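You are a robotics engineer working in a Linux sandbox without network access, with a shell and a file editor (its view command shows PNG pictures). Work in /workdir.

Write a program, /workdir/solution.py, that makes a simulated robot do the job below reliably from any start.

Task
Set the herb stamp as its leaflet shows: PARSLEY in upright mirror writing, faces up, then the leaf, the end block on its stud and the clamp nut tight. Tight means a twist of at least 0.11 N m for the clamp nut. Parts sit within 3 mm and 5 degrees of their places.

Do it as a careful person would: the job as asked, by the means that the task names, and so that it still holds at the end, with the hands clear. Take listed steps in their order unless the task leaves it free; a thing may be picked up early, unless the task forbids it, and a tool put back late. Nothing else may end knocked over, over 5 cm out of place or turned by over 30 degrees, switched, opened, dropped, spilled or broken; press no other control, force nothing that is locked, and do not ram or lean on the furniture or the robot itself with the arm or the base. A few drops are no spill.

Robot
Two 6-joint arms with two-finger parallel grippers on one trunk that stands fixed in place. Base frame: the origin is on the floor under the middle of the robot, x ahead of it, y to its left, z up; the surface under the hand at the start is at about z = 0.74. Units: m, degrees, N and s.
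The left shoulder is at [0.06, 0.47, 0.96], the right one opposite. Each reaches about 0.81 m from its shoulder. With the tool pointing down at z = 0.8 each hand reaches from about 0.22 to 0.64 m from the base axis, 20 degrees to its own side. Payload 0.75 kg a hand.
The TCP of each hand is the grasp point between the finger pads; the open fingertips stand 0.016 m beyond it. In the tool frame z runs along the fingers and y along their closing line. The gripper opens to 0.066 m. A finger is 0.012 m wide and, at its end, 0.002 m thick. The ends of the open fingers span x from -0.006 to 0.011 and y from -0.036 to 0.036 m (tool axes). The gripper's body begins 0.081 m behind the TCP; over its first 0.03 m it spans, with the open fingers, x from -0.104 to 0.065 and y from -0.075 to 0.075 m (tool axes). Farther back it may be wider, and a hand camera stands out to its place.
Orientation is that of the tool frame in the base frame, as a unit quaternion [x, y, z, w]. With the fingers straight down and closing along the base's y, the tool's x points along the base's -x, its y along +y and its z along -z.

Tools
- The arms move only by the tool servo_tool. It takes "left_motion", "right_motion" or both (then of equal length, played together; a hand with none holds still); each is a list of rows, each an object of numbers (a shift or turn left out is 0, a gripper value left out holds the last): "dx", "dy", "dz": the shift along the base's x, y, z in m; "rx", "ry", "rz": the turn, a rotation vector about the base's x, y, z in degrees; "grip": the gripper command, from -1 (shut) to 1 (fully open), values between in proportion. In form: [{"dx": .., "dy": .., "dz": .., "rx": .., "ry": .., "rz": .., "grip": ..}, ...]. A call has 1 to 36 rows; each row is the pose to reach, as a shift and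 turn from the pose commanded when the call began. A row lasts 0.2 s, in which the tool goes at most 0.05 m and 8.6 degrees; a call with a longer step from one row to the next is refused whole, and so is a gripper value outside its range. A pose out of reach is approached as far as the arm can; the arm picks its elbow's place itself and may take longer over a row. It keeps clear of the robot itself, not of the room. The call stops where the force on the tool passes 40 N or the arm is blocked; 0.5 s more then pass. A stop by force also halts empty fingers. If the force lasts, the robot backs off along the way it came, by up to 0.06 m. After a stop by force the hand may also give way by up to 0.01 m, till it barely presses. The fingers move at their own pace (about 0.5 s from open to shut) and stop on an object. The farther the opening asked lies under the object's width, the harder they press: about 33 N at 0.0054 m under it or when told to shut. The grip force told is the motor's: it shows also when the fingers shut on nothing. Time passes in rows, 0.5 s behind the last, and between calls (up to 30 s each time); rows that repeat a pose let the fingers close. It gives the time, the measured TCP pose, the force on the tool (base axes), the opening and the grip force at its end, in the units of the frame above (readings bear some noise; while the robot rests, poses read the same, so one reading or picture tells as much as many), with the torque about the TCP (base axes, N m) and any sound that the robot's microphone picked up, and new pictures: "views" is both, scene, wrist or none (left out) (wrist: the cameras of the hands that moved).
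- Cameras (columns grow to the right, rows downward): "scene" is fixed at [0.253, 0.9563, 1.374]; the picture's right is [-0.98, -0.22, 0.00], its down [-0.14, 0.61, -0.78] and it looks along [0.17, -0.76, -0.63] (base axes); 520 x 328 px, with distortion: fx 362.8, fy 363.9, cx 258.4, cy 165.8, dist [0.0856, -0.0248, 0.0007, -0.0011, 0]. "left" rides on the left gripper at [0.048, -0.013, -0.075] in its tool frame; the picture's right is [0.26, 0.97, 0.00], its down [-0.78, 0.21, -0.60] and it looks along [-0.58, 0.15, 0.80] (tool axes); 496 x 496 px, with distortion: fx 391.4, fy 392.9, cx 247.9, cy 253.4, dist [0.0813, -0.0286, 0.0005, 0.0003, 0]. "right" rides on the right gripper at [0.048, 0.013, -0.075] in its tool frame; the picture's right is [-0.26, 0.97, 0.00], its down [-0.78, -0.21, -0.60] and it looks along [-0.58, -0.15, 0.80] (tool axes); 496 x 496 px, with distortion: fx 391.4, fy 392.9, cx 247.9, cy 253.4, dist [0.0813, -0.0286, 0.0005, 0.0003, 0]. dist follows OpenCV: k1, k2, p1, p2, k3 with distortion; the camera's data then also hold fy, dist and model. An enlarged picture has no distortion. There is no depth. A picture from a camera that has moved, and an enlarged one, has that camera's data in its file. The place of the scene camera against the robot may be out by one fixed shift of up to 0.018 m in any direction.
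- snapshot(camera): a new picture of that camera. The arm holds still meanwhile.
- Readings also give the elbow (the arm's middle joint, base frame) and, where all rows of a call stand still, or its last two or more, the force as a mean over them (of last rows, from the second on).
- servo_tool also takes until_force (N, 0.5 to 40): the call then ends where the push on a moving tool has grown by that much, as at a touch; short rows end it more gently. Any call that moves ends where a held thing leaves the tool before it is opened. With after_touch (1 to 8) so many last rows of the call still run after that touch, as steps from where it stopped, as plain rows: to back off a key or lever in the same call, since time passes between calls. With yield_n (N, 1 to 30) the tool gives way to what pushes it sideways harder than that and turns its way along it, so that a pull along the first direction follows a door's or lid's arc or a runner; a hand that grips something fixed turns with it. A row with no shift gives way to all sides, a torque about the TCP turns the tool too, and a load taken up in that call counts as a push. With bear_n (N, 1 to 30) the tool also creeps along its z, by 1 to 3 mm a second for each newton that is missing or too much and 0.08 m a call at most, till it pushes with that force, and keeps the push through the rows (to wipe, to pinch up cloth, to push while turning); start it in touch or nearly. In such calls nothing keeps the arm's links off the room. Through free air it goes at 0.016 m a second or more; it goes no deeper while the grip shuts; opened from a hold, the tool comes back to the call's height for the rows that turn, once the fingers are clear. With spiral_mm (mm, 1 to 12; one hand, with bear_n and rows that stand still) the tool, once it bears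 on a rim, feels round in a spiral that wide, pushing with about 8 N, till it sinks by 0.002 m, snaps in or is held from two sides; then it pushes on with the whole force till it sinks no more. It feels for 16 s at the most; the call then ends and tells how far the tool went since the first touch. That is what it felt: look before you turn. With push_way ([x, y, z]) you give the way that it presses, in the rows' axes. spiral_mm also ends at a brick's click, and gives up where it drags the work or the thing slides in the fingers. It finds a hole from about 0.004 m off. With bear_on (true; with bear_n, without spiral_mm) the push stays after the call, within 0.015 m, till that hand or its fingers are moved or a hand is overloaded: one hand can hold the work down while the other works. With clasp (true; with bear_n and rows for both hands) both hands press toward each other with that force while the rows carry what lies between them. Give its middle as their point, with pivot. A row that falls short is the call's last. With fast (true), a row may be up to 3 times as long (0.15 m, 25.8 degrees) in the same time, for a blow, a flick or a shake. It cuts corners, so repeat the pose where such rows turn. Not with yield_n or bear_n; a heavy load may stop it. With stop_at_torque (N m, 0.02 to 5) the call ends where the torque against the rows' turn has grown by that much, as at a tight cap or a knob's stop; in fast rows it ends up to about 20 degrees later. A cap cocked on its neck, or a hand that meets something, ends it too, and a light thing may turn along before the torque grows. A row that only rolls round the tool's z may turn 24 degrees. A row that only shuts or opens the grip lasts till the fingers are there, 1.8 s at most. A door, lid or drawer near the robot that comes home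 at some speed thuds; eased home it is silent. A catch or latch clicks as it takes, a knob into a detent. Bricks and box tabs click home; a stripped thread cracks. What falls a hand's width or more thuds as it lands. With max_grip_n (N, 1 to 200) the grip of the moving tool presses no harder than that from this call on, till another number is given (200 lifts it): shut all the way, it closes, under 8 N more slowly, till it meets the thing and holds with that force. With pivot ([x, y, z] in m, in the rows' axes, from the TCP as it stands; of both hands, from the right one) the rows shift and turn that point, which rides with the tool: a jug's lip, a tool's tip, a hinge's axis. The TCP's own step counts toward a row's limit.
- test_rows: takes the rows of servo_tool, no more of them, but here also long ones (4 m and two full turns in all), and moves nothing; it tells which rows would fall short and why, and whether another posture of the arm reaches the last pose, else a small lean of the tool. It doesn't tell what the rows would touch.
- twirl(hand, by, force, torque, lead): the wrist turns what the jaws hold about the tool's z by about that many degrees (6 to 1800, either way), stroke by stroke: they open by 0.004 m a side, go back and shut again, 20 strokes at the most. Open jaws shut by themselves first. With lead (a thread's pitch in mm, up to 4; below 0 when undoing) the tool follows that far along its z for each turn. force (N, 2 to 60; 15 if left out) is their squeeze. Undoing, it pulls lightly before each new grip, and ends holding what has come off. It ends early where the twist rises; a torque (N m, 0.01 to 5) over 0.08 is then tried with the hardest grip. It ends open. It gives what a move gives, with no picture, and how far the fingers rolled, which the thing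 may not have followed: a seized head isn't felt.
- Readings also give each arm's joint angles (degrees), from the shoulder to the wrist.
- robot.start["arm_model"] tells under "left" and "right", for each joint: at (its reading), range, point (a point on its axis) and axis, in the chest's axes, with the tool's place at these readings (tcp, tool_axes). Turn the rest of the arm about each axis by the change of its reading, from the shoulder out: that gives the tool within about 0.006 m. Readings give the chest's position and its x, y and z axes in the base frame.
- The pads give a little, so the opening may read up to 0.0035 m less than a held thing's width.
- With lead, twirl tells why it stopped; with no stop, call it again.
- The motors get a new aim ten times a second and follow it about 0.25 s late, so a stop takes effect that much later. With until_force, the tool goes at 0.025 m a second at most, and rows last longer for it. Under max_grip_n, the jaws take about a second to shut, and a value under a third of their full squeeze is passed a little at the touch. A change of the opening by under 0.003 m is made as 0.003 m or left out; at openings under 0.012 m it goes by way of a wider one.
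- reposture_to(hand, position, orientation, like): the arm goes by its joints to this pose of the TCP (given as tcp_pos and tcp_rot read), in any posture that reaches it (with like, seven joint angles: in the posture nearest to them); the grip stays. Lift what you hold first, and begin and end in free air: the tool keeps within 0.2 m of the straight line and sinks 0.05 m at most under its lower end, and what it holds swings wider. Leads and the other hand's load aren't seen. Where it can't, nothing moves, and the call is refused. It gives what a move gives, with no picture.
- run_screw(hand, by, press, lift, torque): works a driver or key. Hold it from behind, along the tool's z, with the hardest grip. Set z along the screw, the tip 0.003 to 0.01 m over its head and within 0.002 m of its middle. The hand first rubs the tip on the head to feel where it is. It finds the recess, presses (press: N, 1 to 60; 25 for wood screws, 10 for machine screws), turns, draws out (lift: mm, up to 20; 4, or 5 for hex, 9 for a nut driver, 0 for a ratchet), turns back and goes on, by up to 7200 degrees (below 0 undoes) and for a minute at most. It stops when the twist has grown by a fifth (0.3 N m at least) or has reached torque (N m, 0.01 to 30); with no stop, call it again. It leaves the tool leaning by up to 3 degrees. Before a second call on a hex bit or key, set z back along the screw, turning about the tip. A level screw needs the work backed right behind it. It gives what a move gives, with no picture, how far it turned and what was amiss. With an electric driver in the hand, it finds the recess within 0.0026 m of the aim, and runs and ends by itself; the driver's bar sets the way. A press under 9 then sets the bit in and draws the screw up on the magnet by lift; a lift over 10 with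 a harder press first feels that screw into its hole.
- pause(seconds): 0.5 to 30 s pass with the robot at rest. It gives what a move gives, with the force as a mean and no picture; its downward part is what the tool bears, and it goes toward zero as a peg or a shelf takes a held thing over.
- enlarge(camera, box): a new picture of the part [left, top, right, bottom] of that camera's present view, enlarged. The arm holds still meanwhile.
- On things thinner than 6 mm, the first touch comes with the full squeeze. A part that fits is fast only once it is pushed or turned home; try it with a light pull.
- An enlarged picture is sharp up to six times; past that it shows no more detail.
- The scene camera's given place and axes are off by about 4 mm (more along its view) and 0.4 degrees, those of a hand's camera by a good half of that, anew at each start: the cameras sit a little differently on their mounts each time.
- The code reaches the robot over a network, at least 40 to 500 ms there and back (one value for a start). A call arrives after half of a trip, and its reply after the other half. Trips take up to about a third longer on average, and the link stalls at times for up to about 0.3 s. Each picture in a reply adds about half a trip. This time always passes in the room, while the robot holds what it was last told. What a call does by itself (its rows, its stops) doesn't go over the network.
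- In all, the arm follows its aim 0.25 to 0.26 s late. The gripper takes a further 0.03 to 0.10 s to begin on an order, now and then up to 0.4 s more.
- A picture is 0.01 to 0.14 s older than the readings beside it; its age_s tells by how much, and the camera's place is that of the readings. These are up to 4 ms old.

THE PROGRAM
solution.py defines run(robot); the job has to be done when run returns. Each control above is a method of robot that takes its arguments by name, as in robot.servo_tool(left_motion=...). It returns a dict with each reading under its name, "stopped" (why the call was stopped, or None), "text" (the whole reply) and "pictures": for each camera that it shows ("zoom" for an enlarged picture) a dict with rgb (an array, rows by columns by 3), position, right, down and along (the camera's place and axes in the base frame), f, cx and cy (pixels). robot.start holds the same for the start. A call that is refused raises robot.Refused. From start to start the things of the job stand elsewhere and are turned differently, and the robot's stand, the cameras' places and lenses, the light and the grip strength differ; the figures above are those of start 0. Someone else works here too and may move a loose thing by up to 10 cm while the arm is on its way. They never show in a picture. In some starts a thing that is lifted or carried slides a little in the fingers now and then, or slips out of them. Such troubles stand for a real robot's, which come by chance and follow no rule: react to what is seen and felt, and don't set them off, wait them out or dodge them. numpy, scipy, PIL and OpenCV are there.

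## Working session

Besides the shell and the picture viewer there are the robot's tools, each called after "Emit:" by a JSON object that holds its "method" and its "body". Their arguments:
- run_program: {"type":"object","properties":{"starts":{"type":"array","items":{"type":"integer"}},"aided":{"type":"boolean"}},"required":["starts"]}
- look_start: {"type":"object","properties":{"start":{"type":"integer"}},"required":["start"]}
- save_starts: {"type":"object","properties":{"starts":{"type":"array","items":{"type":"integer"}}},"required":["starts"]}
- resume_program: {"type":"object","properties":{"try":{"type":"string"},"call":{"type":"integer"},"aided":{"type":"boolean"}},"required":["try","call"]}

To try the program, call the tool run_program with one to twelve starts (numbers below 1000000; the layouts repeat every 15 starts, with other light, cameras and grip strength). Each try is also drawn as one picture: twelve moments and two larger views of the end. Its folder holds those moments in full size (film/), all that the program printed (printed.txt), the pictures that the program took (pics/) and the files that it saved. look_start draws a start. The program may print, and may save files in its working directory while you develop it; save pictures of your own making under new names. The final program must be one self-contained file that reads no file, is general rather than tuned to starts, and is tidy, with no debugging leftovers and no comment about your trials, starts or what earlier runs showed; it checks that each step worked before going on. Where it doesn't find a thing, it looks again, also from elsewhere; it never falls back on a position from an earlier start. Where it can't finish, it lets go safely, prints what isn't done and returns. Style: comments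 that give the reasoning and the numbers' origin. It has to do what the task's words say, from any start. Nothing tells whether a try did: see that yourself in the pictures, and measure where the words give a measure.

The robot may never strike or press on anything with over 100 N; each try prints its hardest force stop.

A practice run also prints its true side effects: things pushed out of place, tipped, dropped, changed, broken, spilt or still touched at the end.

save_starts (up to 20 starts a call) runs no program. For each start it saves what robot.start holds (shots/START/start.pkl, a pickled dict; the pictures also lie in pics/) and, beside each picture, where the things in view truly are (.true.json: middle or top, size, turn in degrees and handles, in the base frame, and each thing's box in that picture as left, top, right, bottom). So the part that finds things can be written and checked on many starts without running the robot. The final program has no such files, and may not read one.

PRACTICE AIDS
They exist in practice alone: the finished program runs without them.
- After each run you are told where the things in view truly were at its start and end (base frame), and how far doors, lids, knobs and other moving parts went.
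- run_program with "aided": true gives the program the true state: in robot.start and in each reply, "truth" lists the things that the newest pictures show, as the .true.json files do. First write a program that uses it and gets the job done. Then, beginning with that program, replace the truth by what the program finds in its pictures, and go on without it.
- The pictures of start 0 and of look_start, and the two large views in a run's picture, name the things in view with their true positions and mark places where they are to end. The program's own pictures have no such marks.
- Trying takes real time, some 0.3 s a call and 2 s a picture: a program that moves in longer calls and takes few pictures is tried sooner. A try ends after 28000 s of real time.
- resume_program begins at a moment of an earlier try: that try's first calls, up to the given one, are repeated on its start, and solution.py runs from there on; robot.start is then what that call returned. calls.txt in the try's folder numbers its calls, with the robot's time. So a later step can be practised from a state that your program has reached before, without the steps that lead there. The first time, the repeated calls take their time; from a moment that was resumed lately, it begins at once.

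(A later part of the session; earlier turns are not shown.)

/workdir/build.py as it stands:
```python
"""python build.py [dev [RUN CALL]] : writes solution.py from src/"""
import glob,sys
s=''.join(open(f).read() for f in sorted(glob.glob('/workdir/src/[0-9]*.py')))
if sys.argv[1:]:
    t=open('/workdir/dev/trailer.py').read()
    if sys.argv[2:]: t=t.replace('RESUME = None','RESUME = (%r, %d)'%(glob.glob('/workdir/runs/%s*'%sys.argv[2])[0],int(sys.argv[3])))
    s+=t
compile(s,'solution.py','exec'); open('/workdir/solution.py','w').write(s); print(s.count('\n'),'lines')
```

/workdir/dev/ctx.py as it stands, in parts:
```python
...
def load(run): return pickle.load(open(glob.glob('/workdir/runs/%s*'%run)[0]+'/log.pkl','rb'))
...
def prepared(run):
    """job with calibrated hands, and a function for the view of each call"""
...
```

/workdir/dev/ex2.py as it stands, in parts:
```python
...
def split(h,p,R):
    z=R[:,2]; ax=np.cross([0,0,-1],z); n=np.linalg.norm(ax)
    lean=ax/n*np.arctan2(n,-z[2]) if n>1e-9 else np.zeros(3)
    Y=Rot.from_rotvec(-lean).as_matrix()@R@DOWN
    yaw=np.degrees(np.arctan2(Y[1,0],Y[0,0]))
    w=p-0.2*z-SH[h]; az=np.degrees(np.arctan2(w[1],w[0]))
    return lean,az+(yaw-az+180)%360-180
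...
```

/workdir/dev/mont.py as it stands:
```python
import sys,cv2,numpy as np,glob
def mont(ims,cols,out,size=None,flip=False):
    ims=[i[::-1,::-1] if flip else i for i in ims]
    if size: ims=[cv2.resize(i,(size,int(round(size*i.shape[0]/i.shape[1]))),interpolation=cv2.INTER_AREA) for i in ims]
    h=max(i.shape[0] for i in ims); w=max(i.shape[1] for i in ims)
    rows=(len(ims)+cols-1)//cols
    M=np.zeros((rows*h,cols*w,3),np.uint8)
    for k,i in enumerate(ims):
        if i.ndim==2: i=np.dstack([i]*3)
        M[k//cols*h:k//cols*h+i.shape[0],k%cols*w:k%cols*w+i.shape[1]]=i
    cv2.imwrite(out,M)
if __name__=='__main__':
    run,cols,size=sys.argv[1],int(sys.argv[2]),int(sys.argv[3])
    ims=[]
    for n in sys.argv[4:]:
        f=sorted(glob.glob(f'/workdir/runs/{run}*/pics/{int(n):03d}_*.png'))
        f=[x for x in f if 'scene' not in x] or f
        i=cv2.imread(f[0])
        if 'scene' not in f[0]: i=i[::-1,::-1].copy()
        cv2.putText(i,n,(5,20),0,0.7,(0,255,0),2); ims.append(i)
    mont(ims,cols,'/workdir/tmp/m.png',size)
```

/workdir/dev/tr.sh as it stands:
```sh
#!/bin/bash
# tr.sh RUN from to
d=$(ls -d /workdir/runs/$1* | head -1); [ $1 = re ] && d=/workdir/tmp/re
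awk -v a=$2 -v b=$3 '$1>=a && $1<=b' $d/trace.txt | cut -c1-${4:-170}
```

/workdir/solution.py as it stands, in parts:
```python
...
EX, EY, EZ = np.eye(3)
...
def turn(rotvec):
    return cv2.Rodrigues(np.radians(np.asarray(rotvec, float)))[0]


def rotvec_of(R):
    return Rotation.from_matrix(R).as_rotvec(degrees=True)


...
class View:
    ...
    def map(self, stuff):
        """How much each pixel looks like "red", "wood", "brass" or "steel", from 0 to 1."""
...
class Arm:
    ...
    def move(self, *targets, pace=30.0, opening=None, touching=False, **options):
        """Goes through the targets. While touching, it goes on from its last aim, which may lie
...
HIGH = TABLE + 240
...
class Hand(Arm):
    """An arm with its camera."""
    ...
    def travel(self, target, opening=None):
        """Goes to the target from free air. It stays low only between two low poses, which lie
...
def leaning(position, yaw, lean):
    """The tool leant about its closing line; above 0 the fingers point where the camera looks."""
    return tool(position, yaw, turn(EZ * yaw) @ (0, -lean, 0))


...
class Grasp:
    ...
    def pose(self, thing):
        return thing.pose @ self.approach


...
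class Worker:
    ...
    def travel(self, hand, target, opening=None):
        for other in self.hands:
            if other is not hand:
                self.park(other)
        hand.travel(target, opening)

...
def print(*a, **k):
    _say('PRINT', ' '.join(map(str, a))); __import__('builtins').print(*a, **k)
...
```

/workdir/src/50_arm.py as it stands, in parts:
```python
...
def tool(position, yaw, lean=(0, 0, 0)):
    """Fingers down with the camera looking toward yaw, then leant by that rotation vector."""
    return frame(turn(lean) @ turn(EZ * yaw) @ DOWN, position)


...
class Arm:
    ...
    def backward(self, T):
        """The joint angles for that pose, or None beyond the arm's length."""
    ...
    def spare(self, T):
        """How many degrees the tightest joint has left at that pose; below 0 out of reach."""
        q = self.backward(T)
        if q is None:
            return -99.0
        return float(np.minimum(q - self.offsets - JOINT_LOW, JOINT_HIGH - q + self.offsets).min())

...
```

```bash
cd /workdir; bash dev/tr.sh 023_start0 0 40 | head -60; bash dev/tr.sh 023_start0 108 150
```

```text
   0  survey 980.00
   0   look_over [520. 100. 740.] 650.00 980.00
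   1     renewed left [431.9 368.2 983.5|y-0.1 l1.0] 1.70
   2     move l [260.0 600.0 980.0|y-0.0 l0.0] off [-0.3 -0.8  0.6] F [-0.9 -0.6 -0.1] w66.0
   3     renewed right [345.2 -69.1 1014.0|y0.4 l1.2] 6.70
   5     move r [374.9 -94.5 980.0|y100.0 l20.0] off [ 0.3  2.  -7.9] F [0.7 2.2 0.9] w66.0
   7     move r [435.3 -154.9 980.0|y40.0 l20.0] off [ 0.3 -0.9 -0.6] F [2.3 1.6 0.6] w66.0
   9     move r [484.3 -224.9 980.0|y5.0 l20.0] off [-1.4 -1.1 -1.8] F [-3.  -1.2 -0.8] w66.0
  11     move r [441.0 -249.9 980.0|y-20.0 l20.0] off [1.8 0.8 2.1] F [ 0.7  0.  -0.4] w66.0
  14     move r [267.7 -349.9 980.0|y80.0 l20.0] off [-0.3  2.   4.5] F [-0.4  0.4  0. ] w66.0
  16     move r [542.5 -384.8 980.0|y10.0 l20.0] off [-0.4 -2.1 -6.4] F [-0.2  0.3 -0.4] w66.0
  18     move r [296.3 -511.6 980.0|y-10.0 l20.0] off [ 1.2 -0.3  2.4] F [ 0.6 -0.9 -0.6] w66.0
  20     move r [260.0 -600.0 980.0|y-0.0 l0.0] off [-0.3  1.2  1.5] F [ 0.5 -0.2 -0.1] w66.0
  22     move l [278.4 209.6 980.0|y-75.0 l20.0] off [ 0.7 -0.6 -5.7] F [-0.3 -0.9 -0.3] w66.0
  24     move l [397.6 275.1 980.0|y-30.0 l20.0] off [ 0.7  1.6 -0.8] F [-1.8  2.  -0.5] w66.0
  26     move l [520.3 302.5 980.0|y-45.0 l20.0] off [ 0.4 -0.2 -7.2] F [ 5.1 -1.9  2. ] w66.0
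  29     move l [296.3 428.4 980.0|y40.0 l20.0] off [-0.5  0.6  5.5] F [ 1.1  0.  -0.1] w66.0
  31     move l [549.9 470.1 980.0|y-25.0 l20.0] off [ 0.2 -0.9  0.1] F [-6.7  0.1 -1.4] w66.0
  33     move l [299.9 470.1 980.0|y-25.0 l20.0] off [-0.6 -0.8  0.1] F [ 0.8  0.  -0.3] w66.0
  35     move l [542.5 555.2 980.0|y10.0 l20.0] off [-0.5 -0.1 -2.8] F [2.3 0.5 1.6] w66.0
  36    offsets left [ 0.2  0.  -0.2  3.1  2.6  1.2] [1.  0.3 0.3 0.2 0.3 0.2]
  36    offsets right [ 0.3  0.   0.1  1.   0.6 -0.2] [1.  0.7 0.9 1.8 1.7 1.5]
  36  holder [310.4 174.  751.4] y-66 up1.0 true [312 169 758] y-68 t0
  36  P [635.2 228.3 763. ] y-149 up1.0 true [635 216 762] y-150 t0
  36  A [548.7 333.3 752.7] y-49 up1.0 true [551 321 755] y-51 t0
  36  R [486.6 285.1 752.5] y115 up1.0 true [489 276 755] y113 t0
  36  S [563.7 150.6 756. ] y135 up1.0 true [563 140 755] y133 t0
  36  L [536.3 220.3 755.6] y-136 up1.0 true [538 210 755] y-138 t0
  36  E [593.9 334.6 754.9] y114 up1.0 true [596 322 755] y114 t0
  36  Y [434.   95.6 756.3] y147 up1.0 true [432  89 755] y146 t0
  36  leaf [491.7 628.2 753.4] y159 up1.0 true [503 617 755] y-22 t0
  36  end block [480.  187.7 751.2] y110 up1.0 true [481 178 748] y108 t0
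  36  clamp nut [ 436.3 -116.3  768.1] y0 up1.0 true [496 -24 746] y-22 t0
  36 choose_setter
  36 inspect
  38   move l [288.4 224.4 848.4|y-66.4 l0.0] off [-0.2 -2.4  1.8] F [-0.3  0.1  0.3] w66.0
  39   track holder sup 0.97 seen 0.94 d [-0.2 -0.5 -0.3|-0.8 -0.4 0.2] -> [309.8 174.0 743.2|-0.8 -0.4 -66.2]
  39   seen holder [309.9 174.1 751.2] y-66.2 true [312 169 758] y-68 t0
  39 ferry P
  39  take P grasp(left w17 lean20 skew0 along0 cost30)
  40    move l [624.0 247.0 830.2|y-59.1 l20.0] off [-0.3  2.9 -4.3] F [-0.5 -0.4 -0.1] w35.1
 108    move l [330.3 123.9 832.7|y-66.3 l0.8] off [ 1.4 -0.3  0.4] F [ 0.8 -1.1 -0.7] w39.8
 108 inspect
 109   move l [287.7 223.4 847.4|y-66.3 l0.0] off [0.1 0.1 2.8] F [-0.2  0.6 -0.5] w65.8
 110   track holder sup 0.97 seen 0.79 d [-0.3 0.5 0.9|-0.7 -0.4 0.1] -> [310.2 173.5 743.3|-0.7 -0.4 -66.2]
 110   seen holder [310.2 173.6 751.3] y-66.2 true [312 168 758] y-68 t0
 110   track P sup 0.96 seen 0.48 d [0.6 0.1 -0.1|0.0 -0.0 -0.0] -> [344.7 95.8 751.3|0.0 -0.0 -66.3]
 110   sits P True
 110   track A sup 0.92 seen 0.42 d [0.1 0.0 -0.1|0.0 -0.0 0.4] -> [337.6 111.8 751.3|0.0 -0.0 -65.9]
 110   sits A True
 110   track R sup 0.88 seen 0.99 d [0.1 -0.4 -0.1|-0.3 -0.4 0.2] -> [330.3 127.1 751.2|-0.3 -0.4 -66.0]
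 110   sits R True
 110 set_part S grasp(left w22 lean0 skew0 along0 cost70)
 110  take S grasp(left w22 lean0 skew0 along0 cost70)
 112    move l [563.3 150.9 824.4|y134.7 l0.0] off [-1.9 -0.1 -6.6] F [-3.3  2.2  0.6] w39.8
 113    track S sup 0.91 seen 1.00 d [-2.2 0.7 1.4|-0.0 0.4 -0.0] -> [564.8 148.5 742.5|-0.0 0.4 134.7]
 113    seen S [564.7 148.6 757.4] y134.7 true [563 140 755] y133 t0
 114    move l [564.4 148.9 770.7|y134.7 l0.0] off [ 7.  -2.3 25.8] F [-9.9  6.4  3.6] w39.8
 115    track S sup 0.87 seen 1.00 d [0.2 0.5 -0.3|0.2 0.5 -0.1] -> [564.2 148.3 742.2|0.2 0.5 134.6]
 115    seen S [564.1 148.5 757.1] y134.6 true [563 140 755] y133 t0
 116    move l [563.8 148.8 770.4|y134.6 l0.0] off [ 2.1  0.  11.6] F [-8.5  6.2  2.2] w39.8
 117    move l [563.8 148.8 770.4|y134.6 l0.0] off [ 1.9  0.1 11.2] F [-6.9  4.4  1.2] w39.8
 118    move l [563.8 148.8 770.4|y134.6 l0.0] off [1.3 0.2 9.4] F [-7.7  4.8  0.8] w39.8
 119    move l [563.8 148.8 770.4|y134.6 l0.0] off [ 2.6 -0.5 11.8] F [-4.3  3.6  1.2] w39.8
 120    move l [563.8 148.8 770.4|y134.6 l0.0] off [ 5.8 -2.7 23.3] F [-12.7   8.5   3.4] w39.8
 121    grip 0 w0.0 f26 [570.1 145.8 788.4|y134.5 l2.1]
 121 PRINT Trouble: the fingers missed the S
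 121 recover
 122   grip 38 w38.0 f0 [569.3 146.5 789.0|y134.6 l1.8]
 123   move l [567.8 147.4 844.0|y134.6 l1.8] off [ 0.1  0.8 -4.7] F [ 4.6 -3.2  0.3] w38.0
 123 set_part S grasp(left w22 lean0 skew0 along0 cost76)
 123  take S grasp(left w22 lean0 skew0 along0 cost76)
 124    renewed left [567.4 148.6 833.0|y134.4 l1.5] 306.90
 125    move l [563.8 148.8 825.4|y134.6 l0.0] off [-1.2  1.7 -4.6] F [ 3.8 -1.8 -0.1] w41.1
 126    track S sup 0.91 seen 1.00 d [-1.2 -0.6 0.9|0.1 0.3 0.0] -> [565.4 148.0 743.1|0.1 0.3 134.6]
 126    seen S [565.4 148.1 757.9] y134.6 true [563 140 755] y133 t0
 127    move l [565.1 148.4 771.3|y134.6 l0.0] off [ 8.9 -5.9 33.7] F [-7.5  5.   3.3] w41.1
 128    track S sup 0.88 seen 1.00 d [0.6 0.4 -0.8|0.0 0.4 -0.1] -> [564.7 148.2 742.2|0.0 0.4 134.6]
 128    seen S [564.6 148.3 757.1] y134.6 true [563 140 755] y133 t0
 129    move l [564.3 148.7 770.5|y134.6 l0.0] off [ 6.4 -4.  23.9] F [-7.6  5.4  2.7] w41.1
 130    move l [564.3 148.7 770.5|y134.6 l0.0] off [ 7.6 -4.7 27. ] F [-6.5  3.   2.4] w41.1
 131    move l [564.3 148.7 770.5|y134.6 l0.0] off [ 4.6 -2.6 19.6] F [-11.1   7.4   2.8] w41.1
 132    move l [564.3 148.7 770.5|y134.6 l0.0] off [ 4.9 -2.8 19.9] F [-9.1  5.6  2.6] w41.1
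 133    move l [564.3 148.7 770.5|y134.6 l0.0] off [ 6.2 -4.  26.9] F [-13.8   8.4   3.8] w41.1
 134    grip 0 w0.0 f19 [571.9 144.1 799.8|y134.5 l2.7]
 134 PRINT Trouble: the fingers missed the S
 134 recover
 135   grip 38 w38.0 f0 [571.9 144.2 800.0|y134.5 l2.7]
 136   move l [569.7 145.5 854.9|y134.5 l2.7] off [-0.5  0.8  4.1] F [-4.7  3.1  0.1] w38.0
 136 set_part S grasp(left w22 lean0 skew0 along0 cost78)
 136  take S grasp(left w22 lean0 skew0 along0 cost78)
 137    renewed left [570.2 146.1 859.6|y134.4 l2.8] 331.20
 138    move l [564.3 148.7 825.5|y134.6 l0.0] off [-0.9  0.5 -3.2] F [-2.2  1.2 -0.6] w41.1
 139    track S sup 0.93 seen 1.00 d [-0.8 -0.5 0.8|0.2 0.3 0.2] -> [565.5 148.0 743.0|0.2 0.3 134.8]
 139    seen S [565.5 148.1 757.8] y134.8 true [563 140 755] y133 t0
 140    move l [565.2 148.5 771.2|y134.8 l0.0] off [ 6.7 -4.8 32.5] F [-11.9   8.4   3.8] w41.1
 141    track S sup 0.88 seen 1.00 d [0.7 0.4 -0.9|0.0 0.4 -0.1] -> [564.7 148.3 742.1|0.0 0.4 134.6]
 141    seen S [564.6 148.4 757. ] y134.6 true [563 140 755] y133 t0
 142    move l [564.3 148.8 770.3|y134.6 l0.0] off [ 5.1 -3.3 23.1] F [-10.4   6.4   2.8] w41.1
 143    move l [564.3 148.8 770.3|y134.6 l0.0] off [ 5.3 -3.6 24. ] F [-10.7   6.2   2.8] w41.1
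 144    move l [564.3 148.8 770.3|y134.6 l0.0] off [ 6.7 -4.5 30.1] F [-14.1   8.5   3.8] w41.1
 145    move l [564.3 148.8 770.3|y134.6 l0.0] off [ 6.7 -4.1 22.7] F [-2.7  1.1  2.8] w41.1
 146    move l [564.3 148.8 770.3|y134.6 l0.0] off [ 7.7 -4.8 28.6] F [-3.8  3.9  3.1] w41.1
 147    grip 0 w0.0 f19 [571.4 144.5 796.8|y134.6 l2.5]
 147 PRINT Trouble: the fingers missed the S
 147 recover
 148   grip 38 w38.0 f0 [571.3 144.6 796.6|y134.6 l2.4]
 149   move l [569.3 145.8 851.6|y134.6 l2.4] off [0.1 1.1 4.8] F [-4.6  2.4  0.6] w38.0
 149 set_part S grasp(left w22 lean0 skew0 along0 cost78)
 149  take S grasp(left w22 lean0 skew0 along0 cost78)
 150    renewed left [569.8 146.8 863.6|y134.5 l2.7] 355.80
```

```bash
cd /workdir/dev; cat > t7.py <<'E'
from ctx import *
L=load('023_start0')
for i in list(range(111,122))+list(range(176,186)):
    n,k,r=L[i]; say(i,n,r['left_joint angles'],r['left_tcp_pos'],r['left_wrist_force'],r['stopped'], len(k.get('left_motion',[])))
say(L[114][2]['text'][:900])
say(L[114][1])
say(L[0][2]['arm_model']['left']['range'])
E
OMP_NUM_THREADS=1 python t7.py; cd ..; bash dev/tr.sh 023_start0 175 200
```

```text
111 servo_tool [37.7, 39.5, 0.0, 75.5, 2.9, 63.1, 106.2] [0.462, 0.1478, 0.8271] [-3.3, 2.7, 0.8] None 20
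112 servo_tool [32.7, 64.9, 0.0, 28.3, 2.9, 85.0, 168.8] [0.5615, 0.1358, 0.8172] [-3.3, 2.2, 0.6] None 15
113 servo_tool [32.7, 64.9, 0.0, 28.3, 2.9, 85.0, 168.8] [0.5615, 0.1358, 0.8172] [-4.1, 2.4, 0.1] None 1
114 servo_tool [32.5, 66.5, 0.0, 29.2, 3.0, 79.7, 168.0] [0.5714, 0.1317, 0.7964] [-9.9, 6.4, 3.6] None 12
115 servo_tool [32.5, 66.5, 0.0, 29.2, 3.0, 79.6, 168.0] [0.5717, 0.1314, 0.7965] [-8.4, 5.2, 3.0] None 1
116 servo_tool [32.6, 66.9, 0.0, 31.3, 3.0, 78.6, 168.1] [0.5659, 0.134, 0.7817] [-8.5, 6.2, 2.2] None 6
117 servo_tool [32.6, 66.9, 0.0, 31.3, 3.0, 78.7, 168.1] [0.5658, 0.134, 0.7813] [-6.9, 4.4, 1.2] None 4
118 servo_tool [32.7, 66.9, 0.0, 31.5, 3.0, 78.5, 168.1] [0.5652, 0.1341, 0.7794] [-7.7, 4.8, 0.8] None 4
119 servo_tool [32.7, 66.9, 0.0, 31.0, 3.0, 78.6, 168.1] [0.5664, 0.1335, 0.7819] [-4.3, 3.6, 1.2] None 4
120 servo_tool [32.7, 66.5, 0.0, 29.7, 3.0, 79.5, 168.2] [0.5697, 0.1312, 0.7935] [-12.7, 8.5, 3.4] None 6
121 servo_tool [32.7, 66.8, 0.0, 30.1, 3.0, 78.6, 168.2] [0.5703, 0.1309, 0.7882] [-1.3, 1.3, 4.1] None 3
176 reposture_to [32.7, 65.6, 0.0, 27.1, 3.0, 81.1, 168.4] [0.5757, 0.1267, 0.8178] [-5.9, 3.5, 0.3] None 0
177 servo_tool [31.9, 54.1, 0.0, 49.4, 4.9, 66.7, 40.2] [0.5643, 0.1374, 0.8221] [5.4, -4.0, -0.9] None 20
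178 servo_tool [31.7, 50.7, 0.0, 56.0, 5.6, 61.9, -13.7] [0.5589, 0.142, 0.8233] [-0.8, 0.9, -1.5] None 13
179 servo_tool [31.7, 50.7, 0.0, 56.0, 5.6, 61.9, -13.7] [0.559, 0.1419, 0.8234] [-0.2, -0.5, -1.1] None 1
180 servo_tool [31.9, 55.4, 0.0, 56.6, 5.8, 55.6, -13.2] [0.5622, 0.1375, 0.7746] [1.7, -1.1, -0.4] None 12
181 servo_tool [31.9, 55.4, 0.0, 56.6, 5.8, 55.6, -13.2] [0.5622, 0.1376, 0.7747] [1.0, -0.4, -0.3] None 1
182 servo_tool [31.9, 55.4, 0.0, 56.6, 5.7, 55.9, -13.2] [0.5615, 0.1382, 0.7747] [-2.3, 1.2, 0.0] None 3
183 servo_tool [17.7, 43.6, 0.0, 69.3, 12.9, 60.4, -65.4] [0.5735, 0.2656, 0.8249] [0.5, 0.3, 0.2] None 16
184 servo_tool [17.7, 43.6, 0.0, 69.3, 12.9, 60.4, -65.4] [0.5735, 0.2656, 0.825] [-0.4, -1.0, -1.1] None 1
185 servo_tool [17.9, 48.4, 0.0, 70.9, 13.6, 53.8, -67.1] [0.5738, 0.2643, 0.7737] [0.3, 0.4, 3.7] None 11
time_s: 290.4
left_tcp_pos: [0.5714, 0.1317, 0.7964]
left_tcp_rot: [0.926, -0.375, 0.034, 0.032]
left_wrist_force: [-9.9, 6.4, 3.6]
left_torque: [0.02, 0.05, -0.05]
left_gripper_width: 0.0398
left_grasp_force: 0.0
left_joint angles: [32.5, 66.5, 0.0, 29.2, 3.0, 79.7, 168.0]
left_elbow: [0.3121, 0.3091, 1.025]
right_tcp_pos: [0.2591, -0.5991, 0.9818]
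right_tcp_rot: [0.001, 1.0, -0.001, 0.001]
right_wrist_force: [-0.1, 0.5, 0.1]
right_torque: [0.02, 0.01, 0.01]
right_gripper_width: 0.066
right_grasp_force: 0.0
right_joint angles: [-32.9, -21.1, 0.0, 126.5, -0.1, 74.5, -32.8]
right_elbow: [0.0161, -0.4419, 1.261]
left joints allow a turn about the tool's z of: [340.0, 0.0]
chest position: [-0.0001, 0.0001, 0.9601]
chest axes: [[1.0, 0.0, 0.0], [0.0, 1.0, 0.0], [0.0, 0.0, 1.0]]
{'left_motion': [{'dx': 0.00014344243383902723, 'dy': -0.0004569537639829946, 'dz': -0.016780613360101258, 'rx': 0.15613519046190705, 'ry': 0.3530169613262206, 'rz': -0.34559788272952613}, {'dx': 0.00108250033255581, 'dy': -0.0010618054287745054, 'dz': -0.02185097008164621, 'rx': 0.028895711949836415, 'ry': 0.22096686558679957, 'rz': -0.4253680442890816}, {'dx': 0.0046333021345250245, 'dy': 0.000488185331565262, 'dz': -0.022153798302491055, 'rx': -0.2535930628343542, 'ry': -0.1918638330924097, 'rz': -0.16430495531044498}, {'dx': 0.004792444455886767, 'dy': 0.0003870981779971885, 'dz': -0.022998310895126564, 'rx': -0.27461773946812956, 'ry': -0.2140344631761286, 'rz': -0.17789280735553378}, {'dx': 0.0022528167627566516, 'dy': 0.0020332708084837632, 'dz': -0.03745474843056718, 'rx': 0.16808615917648193, 'ry': 0.4777339086560023, 'rz': -0.1069516713118245}, {'dx': 0.0023513200130104222, 'dy': 0.002012664238214427, 'dz': -0.04745666957840365, 'rx': 0.17440765568445202, 'ry': 0.4756715663218136, 'rz': -0.04301952124179192}, {'dx': 0.00241024893044289, 'dy': 0.002001078506419134, 'dz': -0.053457895725562934, 'rx': 0.1784348214212273, 'ry': 0.4742049803612456, 'rz': -0.00740663889027583}, {'dx': 0.002439625514894942, 'dy': 0.0019954309432527566, 'dz': -0.05645852221594692, 'rx': 0.18049307155417713, 'ry': 0.47342140869229055, 'rz': 0.009655740992274143},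 {'dx': 0.0024494016336361712, 'dy': 0.0019935644477917834, 'dz': -0.05745873249438057, 'rx': 0.1811841896145483, 'ry': 0.473153809814872, 'rz': 0.01523451299604886}, {'dx': 0.0024494016336361712, 'dy': 0.0019935644477917834, 'dz': -0.05745873249438057, 'rx': 0.18118418961454805, 'ry': 0.4731538098148721, 'rz': 0.015234512996047287}, {'dx': 0.0024494016336361712, 'dy': 0.0019935644477917834, 'dz': -0.05745873249438057, 'rx': 0.18118418961454805, 'ry': 0.4731538098148721, 'rz': 0.015234512996047287}, {'dx': 0.003681979431730838, 'dy': -0.0024544471589145757, 'dz': -0.04811434221442221, 'rx': -0.32836046033851507, 'ry': -0.36208991934114343, 'rz': -0.006302555475447295}], 'views': 'none'}
[[-175.0, 175.0], [-104.0, 70.0], [0.0, 0.0], [2.0, 178.0], [-175.0, 175.0], [-105.0, 126.0], [-175.0, 175.0]]
 175    grip 0 w0.0 f26 [576.2 141.0 814.7|y134.7 l4.1]
 175 PRINT Trouble: the fingers missed the S
 175 recover
 175 ferry S
 175  take S grasp(left w22 lean10 skew0 along0 cost15)
 176    renewed left [575.5 141.8 817.7|y134.7 l3.9] 405.90
 178    move l [558.2 155.0 824.6|y-45.3 l10.0] off [-0.2  0.6 -2.6] F [-0.8  0.9 -1.5] w40.0
 179    track S sup 0.91 seen 1.00 d [5.5 0.7 1.7|0.3 0.7 0.5] -> [561.5 150.7 742.6|0.3 0.7 135.2]
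 179    seen S [561.4 150.9 757.4] y135.2 true [563 140 755] y133 t0
 180    move l [560.5 151.8 772.1|y-44.8 l10.0] off [ 0.5 -1.1  1.1] F [ 1.7 -1.1 -0.4] w40.0
 181    track S sup 0.86 seen 1.00 d [-0.3 0.2 0.1|0.5 0.6 -1.0] -> [561.5 150.5 742.7|0.5 0.6 134.3]
 181    seen S [561.4 150.8 757.5] y134.3 true [563 140 755] y133 t0
 182    grip 0 w20.8 f33 [560.4 151.4 773.4|y-44.9 l10.0]
 182  put_down left [568.0 276.0 740.0|0.0 0.0 100.0]
 183    move l [567.8 277.1 822.7|y-80.0 l10.0] off [0.8 0.7 0.6] F [0.5 0.3 0.2] w20.8
 184    track S sup 0.83 seen 0.65 d [1.3 0.1 0.2|0.4 0.1 0.2] -> [568.5 278.0 792.9|0.3 -0.0 100.3]
 184    hold [-5.4 -0.1 -30.1|0.4 -9.9 -179.8] w20.8 at [568.5 278.0 792.9|0.3 -0.0 100.3] true [572 266 806] y99 t1
 185    move l [567.9 275.8 770.1|y-80.2 l9.9] off [ 0.6 -0.   2.2] F [0.3 0.4 3.7] w20.8
 185   let_go left
 186     grip 40.00 w39.8 f0 [568.7 275.7 772.3|y-80.5 l10.1]
 187     move l [566.6 285.1 826.4|y-80.5 l10.1] off [-1.4 -0.1 -2. ] F [ 1.1  0.3 -0.6] w39.8
 188    track S sup 0.79 seen 1.00 d [0.1 -0.4 0.0|-0.2 0.5 0.7] -> [569.1 276.1 741.7|-0.2 0.5 100.4]
 188    seen S [569.  276.2 756.5] y100.4 true [572 265 755] y98 t0
 188 set_part S grasp(left w22 lean0 skew0 along0 cost0)
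 188  take S grasp(left w22 lean0 skew0 along0 cost0)
 190    move l [568.9 276.7 824.9|y100.4 l0.0] off [-0.5 -0.4  0.3] F [-1.8  0.3 -1.4] w39.8
 191    track S sup 0.90 seen 1.00 d [-1.7 -0.0 -0.5|-0.3 0.5 -0.5] -> [569.3 274.6 741.2|-0.3 0.5 99.9]
 191    seen S [569.2 274.7 756.1] y99.9 true [572 265 755] y98 t0
 192    move l [569.1 275.2 769.5|y99.9 l0.0] off [ 1.  -0.9  0.9] F [ 0.4 -0.2  0.8] w39.8
 193    track S sup 0.84 seen 1.00 d [0.4 0.1 0.4|-0.4 0.5 -0.2] -> [569.0 275.0 741.6|-0.4 0.5 99.6]
 193    seen S [568.9 275.1 756.5] y99.6 true [572 265 755] y98 t0
 194    grip 0 w20.8 f33 [570.5 274.3 770.2|y99.9 l0.4]
 194  set_block S
 194   line_up [26.5 1.8 20.0|6.0 0.0 0.0] (2.50 1.20 2.00)
 196     move l [319.3 150.1 821.6|y-66.2 l6.0] off [ 0.8 -0.6  2.7] F [-0.9  0.4  1.1] w20.8
 197     track S sup 0.87 seen 0.59 d [-0.3 0.1 0.9|0.1 0.2 -0.2] -> [323.4 149.6 796.9|6.2 -0.0 -66.2]
 197     hold [1.0 0.1 -27.8|0.1 0.2 -0.2] w20.8 at [323.4 149.6 796.9|6.2 -0.0 -66.2] true [324 143 809] y-67 t6
 197     track holder sup 0.99 seen 0.20 d [0.0 -0.5 -0.7|0.2 -0.3 -0.0] -> [309.7 173.4 742.6|0.2 -0.3 -66.2]
 197     seen holder [309.7 173.4 750.6] y-66.2 true [312 168 758] y-68 t0
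 198     move l [318.9 149.8 790.2|y-66.1 l5.9] off [-0.   0.3  0.2] F [ 0.2  0.1 -1.4] w20.8
 198     rel [26.2 1.8 20.2|6.0 0.1 -0.0]
 199     track S sup 0.88 seen 0.59 d [0.0 -0.0 -0.0|-0.1 0.0 0.1] -> [321.9 150.3 762.9|5.9 0.1 -66.2]
 199     hold [1.1 0.0 -27.8|-0.0 0.2 -0.1] w20.8 at [321.9 150.3 762.9|5.9 0.1 -66.2] true [323 144 775] y-68 t6
 199     track holder sup 0.96 seen 0.16 d [0.4 0.2 -0.1|0.6 -0.4 -0.0] -> [310.0 173.2 742.5|0.6 -0.4 -66.3]
 199     seen holder [309.9 173.2 750.5] y-66.3 true [312 168 758] y-68 t0
 200    move l [319.1 149.5 784.7|y-66.2 l6.0] off [ 0.8 -1.1  0.4] F [-1.6  1.1  3.9] w20.8
 200    rel [28.0 2.1 14.9|5.9 -0.3 -0.1]
```

```bash
cd /workdir/dev; cat > t7.py <<'E'
from ctx import *
job,L,first,V=prepared('023_start0')
h=job.hands[0]
T=tool((564.4,148.9,770.7),134.7); say(h.backward(T)-h.offsets, h.spare(T))
for d in sorted(glob.glob('/workdir/runs/*/log.pkl')):
    try: L=pickle.load(open(d,'rb'))
    except Exception as e: continue
    for s in ('left','right'):
        Q=np.array([r[s+'_joint angles'] for n,k,r in L if isinstance(r,dict) and s+'_joint angles' in r])
        if len(Q)==0: continue
        i=Q[:,1].argmax()
        if Q[i,1]>60: say(d[14:30],s,i,Q[i],'min elbow',Q[:,3].min(),'max q7',np.abs(Q[:,6]).max())
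E
OMP_NUM_THREADS=1 python t7.py
```

```text
[ -32.6772619    68.70832109   29.7197794    -3.05964662   79.20220057
 -168.36334136] 2.2916789103888906
004_start0/log.p left 1 [29.5 62.8  0.  16.4 -2.9 90.6 21.2] min elbow 16.4 max q7 85.2
005_start14/log. left 4 [ 48.2  60.8   0.   42.8  32.5  54.9 104.5] min elbow 41.4 max q7 107.1
007_start0/log.p right 28 [ 46.4  60.2   0.   17.6   2.1 109.8   1. ] min elbow 17.6 max q7 54.1
007_start10/log. left 24 [ 22.   61.5   0.   15.    3.1  99.3 -36. ] min elbow 15.0 max q7 70.0
007_start10/log. right 19 [ 53.2  62.6   0.   14.7  -7.4 104.3  81.9] min elbow 14.7 max q7 119.0
007_start13/log. right 21 [ 40.8  60.6   0.   13.1   9.6 115.2  45.7] min elbow 13.1 max q7 80.3
007_start2/log.p left 36 [40.6 61.7  0.  31.6 -7.7 76.4 23.5] min elbow 15.8 max q7 71.9
007_start5/log.p left 32 [ 32.6  61.1   0.   15.8   3.8 111.4  12.4] min elbow 14.1 max q7 99.2
007_start7/log.p left 39 [38.6 60.6  0.  16.6 -1.  98.2  0.4] min elbow 16.6 max q7 113.1
012_start10/log. right 3 [ 42.9  63.1   0.   43.2   0.   73.9 -26.2] min elbow 36.5 max q7 60.3
016_start8/log.p left 85 [  29.4   61.9    0.    44.1    1.2   75.7 -112.3] min elbow 28.0 max q7 138.7
017_start8/log.p left 48 [  29.5   61.5    0.    44.8    1.3   74.7 -111.7] min elbow 27.3 max q7 141.2
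019_start8/log.p left 257 [  49.1   65.1    0.    39.     1.1   77.2 -163.3] min elbow 27.5 max q7 163.5
020_start8/log.p left 265 [  49.2   65.1    0.    38.6    1.2   77.8 -163.3] min elbow 27.5 max q7 163.6
022_start8/log.p left 255 [  49.1   65.3    0.    38.9    1.4   77.  -163.4] min elbow 27.5 max q7 163.4
023_start0/log.p left 116 [ 32.6  66.9   0.   31.3   3.   78.6 168.1] min elbow 22.1 max q7 168.8
023_start7/log.p right 595 [  8.5  66.5   0.   27.9   4.  112.3   7.2] min elbow 27.5 max q7 161.9
```

```bash
cd /workdir; ls runs/0{06,08,09,10,11,13,15}*/ | head -80; grep -l -E "[ \[](68|69|70)\.[0-9]" runs/*/printed.txt; head -c 1500 runs/015_start7/printed.txt
```

```text
runs/006_start14/:
calls.txt
film
film.png
log.pkl
pics
printed.txt
solution.py

runs/008_start0/:
calls.txt
film
film.png
pics
printed.txt
solution.py

runs/009_start0/:
calls.txt
film
film.png
pics
printed.txt
rec.pkl
solution.py

runs/010_start0/:
calls.txt
film
film.png
log.pkl
pics
printed.txt
solution.py

runs/011_start0/:
calls.txt
film
film.png
log.pkl
pics
printed.txt
solution.py

runs/013_start7/:
calls.txt
film
film.png
log.pkl
pics
printed.txt
solution.py

runs/015_start7/:
calls.txt
film
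film.png
pics
printed.txt
solution.py
runs/015_start7/printed.txt
runs/021_start8/printed.txt
runs/022_start8/printed.txt
45 [ 0.  66.  42.8 -0.  26.2  0. ] 724 every row is in reach
45 [ 0.  67.1 40.6 -0.  27.3  0. ] 726 every row is in reach
45 [ 0.  68.  38.7 -0.  28.3  0. ] 729 every row is in reach
45 [ 0.  69.  36.6 -0.  29.4  0. ] 732 every row is in reach
45 [ 0.  69.4 35.8 -0.  29.8  0. ] 732 every row is in reach
45 [ 0.  70.1 34.4 -0.  30.5  0. ] 734 every row is in reach
45 [ 0.  71.1 32.4 -0.  31.5  0. ] 736 every row is in reach
45 [ 0.  72.1 30.3 -0.  32.6  0. ] 738 every row is in reach
55 [ 0.  66.  48.2 -0.  10.8  0. ] 736 every row is in reach
55 [ 0.  67.1 46.  -0.  11.9  0. ] 739 every row is in reach
55 [ 0.  68.  44.1 -0.  12.9  0. ] 742 every row is in reach
55 [ 0. 69. 42. -0. 14.  0.] 745 every row is in reach
55 [ 0.  69.5 41.  -0.  14.5  0. ] 746 every row is in reach
55 [ 0.  70.  39.8 -0.  15.1  0. ] 748 every row is in reach
55 [ 0.  71.  37.9 -0.  16.1  0. ] 750 every row is in reach
55 [ 0.  72.  35.7 -0.  17.2  0. ] 753 every row is in reach
770 None [-0.4 59.9 56.1 -0.  12.2 -0.9] [-0.2 60.2 57.3 -2.4 12.7  1.8] [768.6 466.2 790.1] time_s: 15.9 left_tcp_pos: [0.7687, 0.4662, 0.7901] left_tcp_rot: [-0.001, 0.907, -0.007, 0.422] left_wrist_force: [-1.3, 0.0, 0.8] left_torque: [0.01
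780 None [-0.3 62.6 50.6  0.9 14.9 -1.7] [ 0.1 62.9 51.9 -1.  15.4  0.6] [779.  469.7 788.8] time_s: 17.9 left_tcp_pos: [0.7791, 0.4697, 0.7888] left_tcp_rot: [-0.003, 0.907, -0.002, 0.422] left_wrist_force: [1.3, 0.0, -0.1] left_torque: [0.04
790 None [-0.3 65.4 44.5  1.5 17.9 -2. ] [
```

```bash
cd /workdir; tail -c 1500 runs/015_start7/printed.txt | cut -c1-200; sed -n '/^def run/,$p' runs/015_start7/solution.py | tail -30
```

```text
 14.  0.] 745 every row is in reach
55 [ 0.  69.5 41.  -0.  14.5  0. ] 746 every row is in reach
55 [ 0.  70.  39.8 -0.  15.1  0. ] 748 every row is in reach
55 [ 0.  71.  37.9 -0.  16.1  0. ] 750 every row is in reach
55 [ 0.  72.  35.7 -0.  17.2  0. ] 753 every row is in reach
770 None [-0.4 59.9 56.1 -0.  12.2 -0.9] [-0.2 60.2 57.3 -2.4 12.7  1.8] [768.6 466.2 790.1] time_s: 15.9 left_tcp_pos: [0.7687, 0.4662, 0.7901] left_tcp_rot: [-0.001, 0.907, -0.007, 0.422] left_wrist
780 None [-0.3 62.6 50.6  0.9 14.9 -1.7] [ 0.1 62.9 51.9 -1.  15.4  0.6] [779.  469.7 788.8] time_s: 17.9 left_tcp_pos: [0.7791, 0.4697, 0.7888] left_tcp_rot: [-0.003, 0.907, -0.002, 0.422] left_wrist
790 None [-0.3 65.4 44.5  1.5 17.9 -2. ] [-0.1 65.5 46.2 -0.7 18.4  0.1] [789.  467.4 790.3] time_s: 19.6 left_tcp_pos: [0.789, 0.4674, 0.7903] left_tcp_rot: [-0.003, 0.907, -0.005, 0.422] left_wrist_
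800 None [-0.2 69.  37.2  1.8 21.6 -2. ] [ 0.1 69.1 38.9  0.5 21.8 -0.4] [800.1 471.7 790.6] time_s: 21.2 left_tcp_pos: [0.8002, 0.4717, 0.7906] left_tcp_rot: [-0.002, 0.906, 0.002, 0.424] left_wrist_
810 None [-0.3 73.8 27.5  1.5 26.6 -1.8] [ 0.1 70.  37.1  1.  22.4 -0.9] [803.  472.  791.1] time_s: 22.3 left_tcp_pos: [0.8032, 0.472, 0.791] left_tcp_rot: [-0.003, 0.904, 0.003, 0.427] left_wrist_fo
def run(robot):
    h=Hand(robot,'left')
    h.move(leaning((560,470,900),0,10),leaning((720,470,860),0,45))
    def rows(poses): return [dict(zip(("dx","dy","dz","rx","ry","rz"),map(float,np.r_[(T[:3,3]-h.command[:3,3])/1000,rotvec_of(T[:3,:3]@h.command[:3,:3].T)]))) for T in poses]
    for lean in (45,55):
        for q2 in (66,67,68,69,69.5,70,71,72):
            T=min((leaning((r,470,790),0,lean) for r in np.arange(740,830,0.5)),key=lambda T:99 if h.backward(T) is None else abs(h.backward(T)[1]-q2))
            r=robot.test_rows(left_motion=rows([T]))
            print(lean,np.round(h.backward(T),1),round(T[0,3]-60),r['text'][:170].replace('\n',' '))
    for x in (770,780,790,800,810):
        s=h.move(leaning((x,470,790),0,50)); print(x,s,np.round(h.backward(h.command),1),np.round(h.joints,1),np.round(h.pose[:3,3],1),h.reply['text'][:150].replace('\n',' '))
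```

```bash
cd /workdir; python build.py; cat >> solution.py <<'E'


def run(robot):
    h=Hand(robot,'left'); r=Hand(robot,'right'); r.travel(tool((260,-600,HIGH),0))
    def rows(poses): return [dict(zip(("dx","dy","dz","rx","ry","rz"),map(float,np.r_[(T[:3,3]-h.command[:3,3])/1000,rotvec_of(T[:3,:3]@h.command[:3,:3].T)]))) for T in poses]
    for b,roll,lean in ((0,0,0),(0,-168,0),(-33,-168,0),(-33,-140,0),(-33,0,0),(-50,0,0),(-33,0,45)):
        P=lambda r,z: leaning(h.shoulder*(1,1,0)+turn(EZ*b)@(r,0,z),b-roll,lean)
        R=min(np.arange(540,780,0.5),key=lambda r:99 if h.backward(P(r,812)) is None else abs(h.backward(P(r,812))[1]-69))
        h.travel(P(R-40,850))
        t=robot.test_rows(left_motion=rows([P(R,812)]))['text'][:150].replace('\n',' ')
        h.move(P(R,812),pace=12); print(b,roll,lean,R,np.round(h.backward(h.command),1),np.round(h.joints,1),np.round(h.pose[2,3]),t)
        h.move(P(R-40,850))
E
```

```text
2078 lines
```

Emit:
{"method": "run_program", "body": {"starts": [8], "aided": true}}

```text
start 8: the program ran to its end; ended at 88 s after 35 calls; force stops 0; side effects: none; picture: runs/024_start8/film.png
truly, at the start (base frame, m): stamp holder middle [0.327, -0.011, 0.758], turned 83.0 degrees; letter e block middle [0.471, 0.503, 0.755], turned 5.0 degrees; letter s block middle [0.47, 0.116, 0.755], turned -27.0 degrees; letter a block middle [0.532, 0.475, 0.755], turned -34.0 degrees; letter p block middle [0.56, 0.181, 0.755], turned -139.0 degrees; leaf block middle [0.712, 0.416, 0.755], turned 39.0 degrees; letter y block middle [0.506, 0.198, 0.755], turned 45.0 degrees; letter r block middle [0.309, 0.264, 0.755], turned -154.0 degrees; letter l block middle [0.38, 0.167, 0.755], turned 44.0 degrees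; end block middle [0.495, -0.078, 0.748], turned -115.0 degrees; clamp nut middle [0.437, 0.023, 0.746], turned -15.0 degrees; thumb nut middle [0.444, -0.22, 0.747], turned -90.0 degrees; letter t block middle [0.539, 0.329, 0.763], turned -90.0 degrees; letter f block middle [0.487, 0.413, 0.763], turned -90.0 degrees; letter board middle [0.539, 0.35, 0.746], turned -90.0 degrees; letter v block middle [0.591, 0.287, 0.763], turned -90.0 degrees
truly, at the end (base frame, m): stamp holder middle [0.327, -0.011, 0.758], turned 83.0 degrees; letter e block middle [0.471, 0.503, 0.755], turned 5.0 degrees; letter s block middle [0.47, 0.116, 0.755], turned -27.0 degrees; letter a block middle [0.532, 0.475, 0.755], turned -34.0 degrees; letter p block middle [0.56, 0.181, 0.755], turned -139.0 degrees; leaf block middle [0.712, 0.416, 0.755], turned 39.0 degrees; letter y block middle [0.506, 0.198, 0.755], turned 45.0 degrees; letter r block middle [0.309, 0.264, 0.755], turned -154.0 degrees; letter l block middle [0.38, 0.167, 0.755], turned 44.0 degrees; end block middle [0.495, -0.078, 0.748], turned -115.0 degrees; clamp nut middle [0.437, 0.023, 0.746], turned -15.0 degrees; herb marker middle [0.659, 0.085, 0.743], turned -86.0 degrees; leaflet middle [0.808, 0.107, 0.873], turned -86.0 degrees; letter v block middle [0.591, 0.287, 0.763], turned -90.0 degrees; letter t block middle [0.539, 0.329, 0.763], turned -90.0 degrees; press screw middle [0.619, -0.21, 0.776], turned -90.0 degrees
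0 0 0 601.5 [ 0.  68.  20.4  0.  89.6 -0.2] [-0.  69.7 21.5 -0.1 89.5 -0.2] 802.0 every row is in reach
0 -168 0 601.5 [   0.    67.6   20.1   -0.    89.9 -168. ] [ 0.000e+00  6.860e+01  2.070e+01 -1.000e-01  9.010e+01 -1.682e+02] 818.0 every row is in reach
-33 -168 0 601.5 [-3.300e+01  6.800e+01  1.980e+01 -1.000e-01  9.070e+01 -1.679e+02] [ -33.    70.1   19.5   -0.2   90.7 -167.8] 808.0 every row is in reach
-33 -140 0 601.5 [-3.30e+01  6.74e+01  2.06e+01 -1.00e-01  9.04e+01 -1.40e+02] [-3.300e+01  6.880e+01  2.010e+01 -1.000e-01  9.120e+01 -1.401e+02] 819.0 every row is in reach
-33 0 0 601.5 [-33.   67.7  20.4  -0.1  90.3  -0. ] [-33.   68.7  21.9  -0.   89.5   0.1] 811.0 every row is in reach
-50 0 0 601.5 [-49.9  67.8  20.   -0.   90.3  -0. ] [-50.1  69.9  19.    0.1  91.   -0.1] 813.0 every row is in reach
-33 0 45 737.0 [-33.1  67.5  31.9  -0.1  33.1   0.1] [-33.1  68.9  32.4  -0.1  33.8   0.1] 813.0 every row is in reach
```

```bash
cd /workdir/dev; cat > t7.py <<'E'
from ctx import *
job,L,first,V=prepared('023_start0')
h=job.hands[0]
for i in (111,112,113,114,115,116,117,118,119,120,121,122,123,124,125,126,127):
    n,k,r=L[i]
    rows=k.get('left_motion')
    say(i,n,r['time_s'],len(rows or []),r['left_joint angles'],r['left_torque'], [x for x in r['text'].split('\n') if ':' not in x or 'allow' in x or 'note' in x], [round(1000*x['dz']) for x in rows] if rows else k)
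mont([V(i).rgb[::-1,::-1,::-1].clip(0,255).astype(np.uint8) for i in (113,115)]+[cv2.imread('/workdir/start0/pics/000_scene.png')],3,'/workdir/tmp/m.png',520)
E
OMP_NUM_THREADS=1 python t7.py
```

```text
111 servo_tool 282.4 20 [37.7, 39.5, 0.0, 75.5, 2.9, 63.1, 106.2] [0.02, -0.02, -0.03] ["left joints allow a turn about the tool's z of: [280.0, -60.0]"] [-3, -4, -5, -5, -6, -7, -8, -9, -9, -10, -11, -12, -13, -14, -14, -15, -16, -17, -18, -19]
112 servo_tool 286.1 15 [32.7, 64.9, 0.0, 28.3, 2.9, 85.0, 168.8] [0.01, -0.09, 0.03] ["left joints allow a turn about the tool's z of: [340.0, 0.0]"] [-1, -2, -2, -3, -4, -5, -6, -7, -7, -8, -8, -8, -8, -8, -3]
113 servo_tool 287.0 1 [32.7, 64.9, 0.0, 28.3, 2.9, 85.0, 168.8] [-0.05, -0.04, 0.01] ["left joints allow a turn about the tool's z of: [340.0, 0.0]"] [0]
114 servo_tool 290.4 12 [32.5, 66.5, 0.0, 29.2, 3.0, 79.7, 168.0] [0.02, 0.05, -0.05] ["left joints allow a turn about the tool's z of: [340.0, 0.0]"] [-17, -22, -22, -23, -37, -47, -53, -56, -57, -57, -57, -48]
115 servo_tool 291.3 1 [32.5, 66.5, 0.0, 29.2, 3.0, 79.6, 168.0] [0.0, 0.06, -0.05] ["left joints allow a turn about the tool's z of: [340.0, 0.0]"] [0]
116 servo_tool 293.4 6 [32.6, 66.9, 0.0, 31.3, 3.0, 78.6, 168.1] [-0.03, -0.02, -0.01] ["left joints allow a turn about the tool's z of: [340.0, 0.0]"] [1, -7, -10, -10, -10, 0]
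117 servo_tool 294.9 4 [32.6, 66.9, 0.0, 31.3, 3.0, 78.7, 168.1] [-0.04, -0.01, 0.02] ["left joints allow a turn about the tool's z of: [340.0, 0.0]"] [-5, -5, -5, 0]
118 servo_tool 296.4 4 [32.7, 66.9, 0.0, 31.5, 3.0, 78.5, 168.1] [-0.01, -0.02, 0.02] ["left joints allow a turn about the tool's z of: [340.0, 0.0]"] [-5, -5, -5, 0]
119 servo_tool 297.9 4 [32.7, 66.9, 0.0, 31.0, 3.0, 78.6, 168.1] [-0.02, -0.01, -0.05] ["left joints allow a turn about the tool's z of: [340.0, 0.0]"] [-5, -5, -5, 0]
120 servo_tool 299.8 6 [32.7, 66.5, 0.0, 29.7, 3.0, 79.5, 168.2] [-0.03, -0.03, 0.01] ["left joints allow a turn about the tool's z of: [340.0, 0.0]"] [0, -4, -5, -5, -5, 0]
121 servo_tool 301.3 3 [32.7, 66.8, 0.0, 30.1, 3.0, 78.6, 168.2] [0.05, 0.07, 0.01] ["left joints allow a turn about the tool's z of: [340.0, 0.0]"] [0, 0, 0]
122 servo_tool 302.8 3 [32.6, 66.8, 0.0, 30.1, 3.0, 79.0, 168.2] [0.02, 0.05, 0.03] ["left joints allow a turn about the tool's z of: [340.0, 0.0]"] [0, 0, 0]
123 servo_tool 306.0 12 [32.6, 63.7, 0.0, 26.6, 2.9, 85.6, 168.0] [0.0, -0.02, 0.04] ["left joints allow a turn about the tool's z of: [340.0, 0.0]"] [39, 45, 48, 49, 60, 72, 79, 82, 83, 83, 83, 74]
124 reposture_to 306.9 0 [32.6, 64.0, 0.0, 27.3, 2.9, 84.9, 168.0] [0.04, 0.03, 0.01] [] {'hand': 'left', 'position': [0.5719641253124864, 0.131590765404782, 0.8548199847980493], 'orientation': [0.9234443301315853, -0.3795963361276429, 0.04535276611634427, 0.03317103181834146], 'like': [32.6, 63.7, 0.0, 26.6, 2.9, 85.6, 168.0]}
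125 servo_tool 308.4 4 [32.7, 65.7, 0.0, 26.1, 2.9, 86.4, 168.2] [0.01, 0.02, 0.0] ["left joints allow a turn about the tool's z of: [340.0, 0.0]"] [-19, -19, -19, -14]
126 servo_tool 309.3 1 [32.7, 65.7, 0.0, 26.9, 2.9, 85.6, 168.2] [0.0, 0.02, 0.02] ["left joints allow a turn about the tool's z of: [340.0, 0.0]"] [0]
127 servo_tool 312.9 12 [32.7, 66.2, 0.0, 28.1, 3.0, 79.9, 168.3] [0.04, -0.01, 0.0] ["left joints allow a turn about the tool's z of: [340.0, 0.0]"] [-24, -28, -31, -31, -41, -51, -57, -60, -61, -61, -61, -52]
```

View /workdir/tmp/m.png

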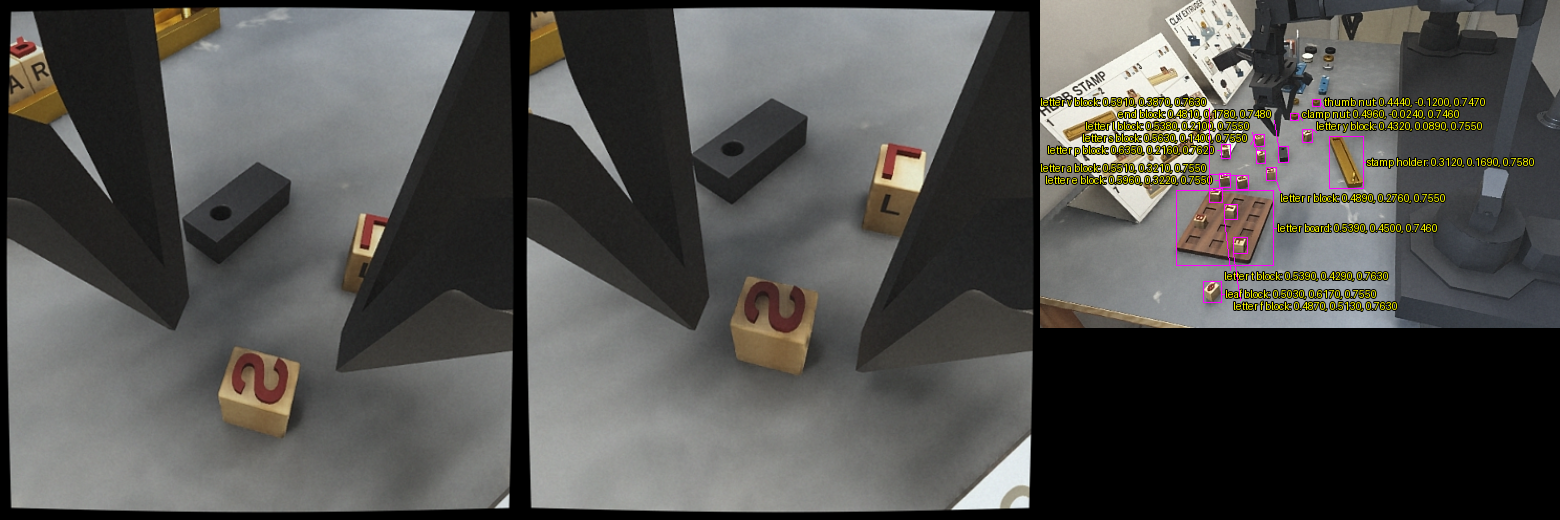

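```bash
cd /workdir; python build.py; cat >> solution.py <<'E'


def run(robot):
    import pickle
    L=pickle.load(open('/workdir/runs/023_start0/log.pkl','rb'))
    rows=L[114][1]['left_motion']
    print(robot.test_rows(left_motion=rows)['text'][:600])
    for k in range(3):
        r=robot.servo_tool(left_motion=rows if k==0 else [{}]*8,views='both' if k==0 else 'none'); print(r['left_joint angles'],r['left_tcp_pos'],r['left_wrist_force'],r['stopped'])
    for d in (dict(rz=10),dict(rz=-20),dict(rz=-20)):
        rr=[{k:v*s/4 for k,v in d.items()} for s in (1,2,3,4,4,4)]
        print(d,robot.test_rows(left_motion=rr)['text'][:300])
        r=robot.servo_tool(left_motion=rr); print(r['left_joint angles'],r['left_tcp_pos'],r['left_wrist_force'],r['stopped'])
E
```

```text
2078 lines
```

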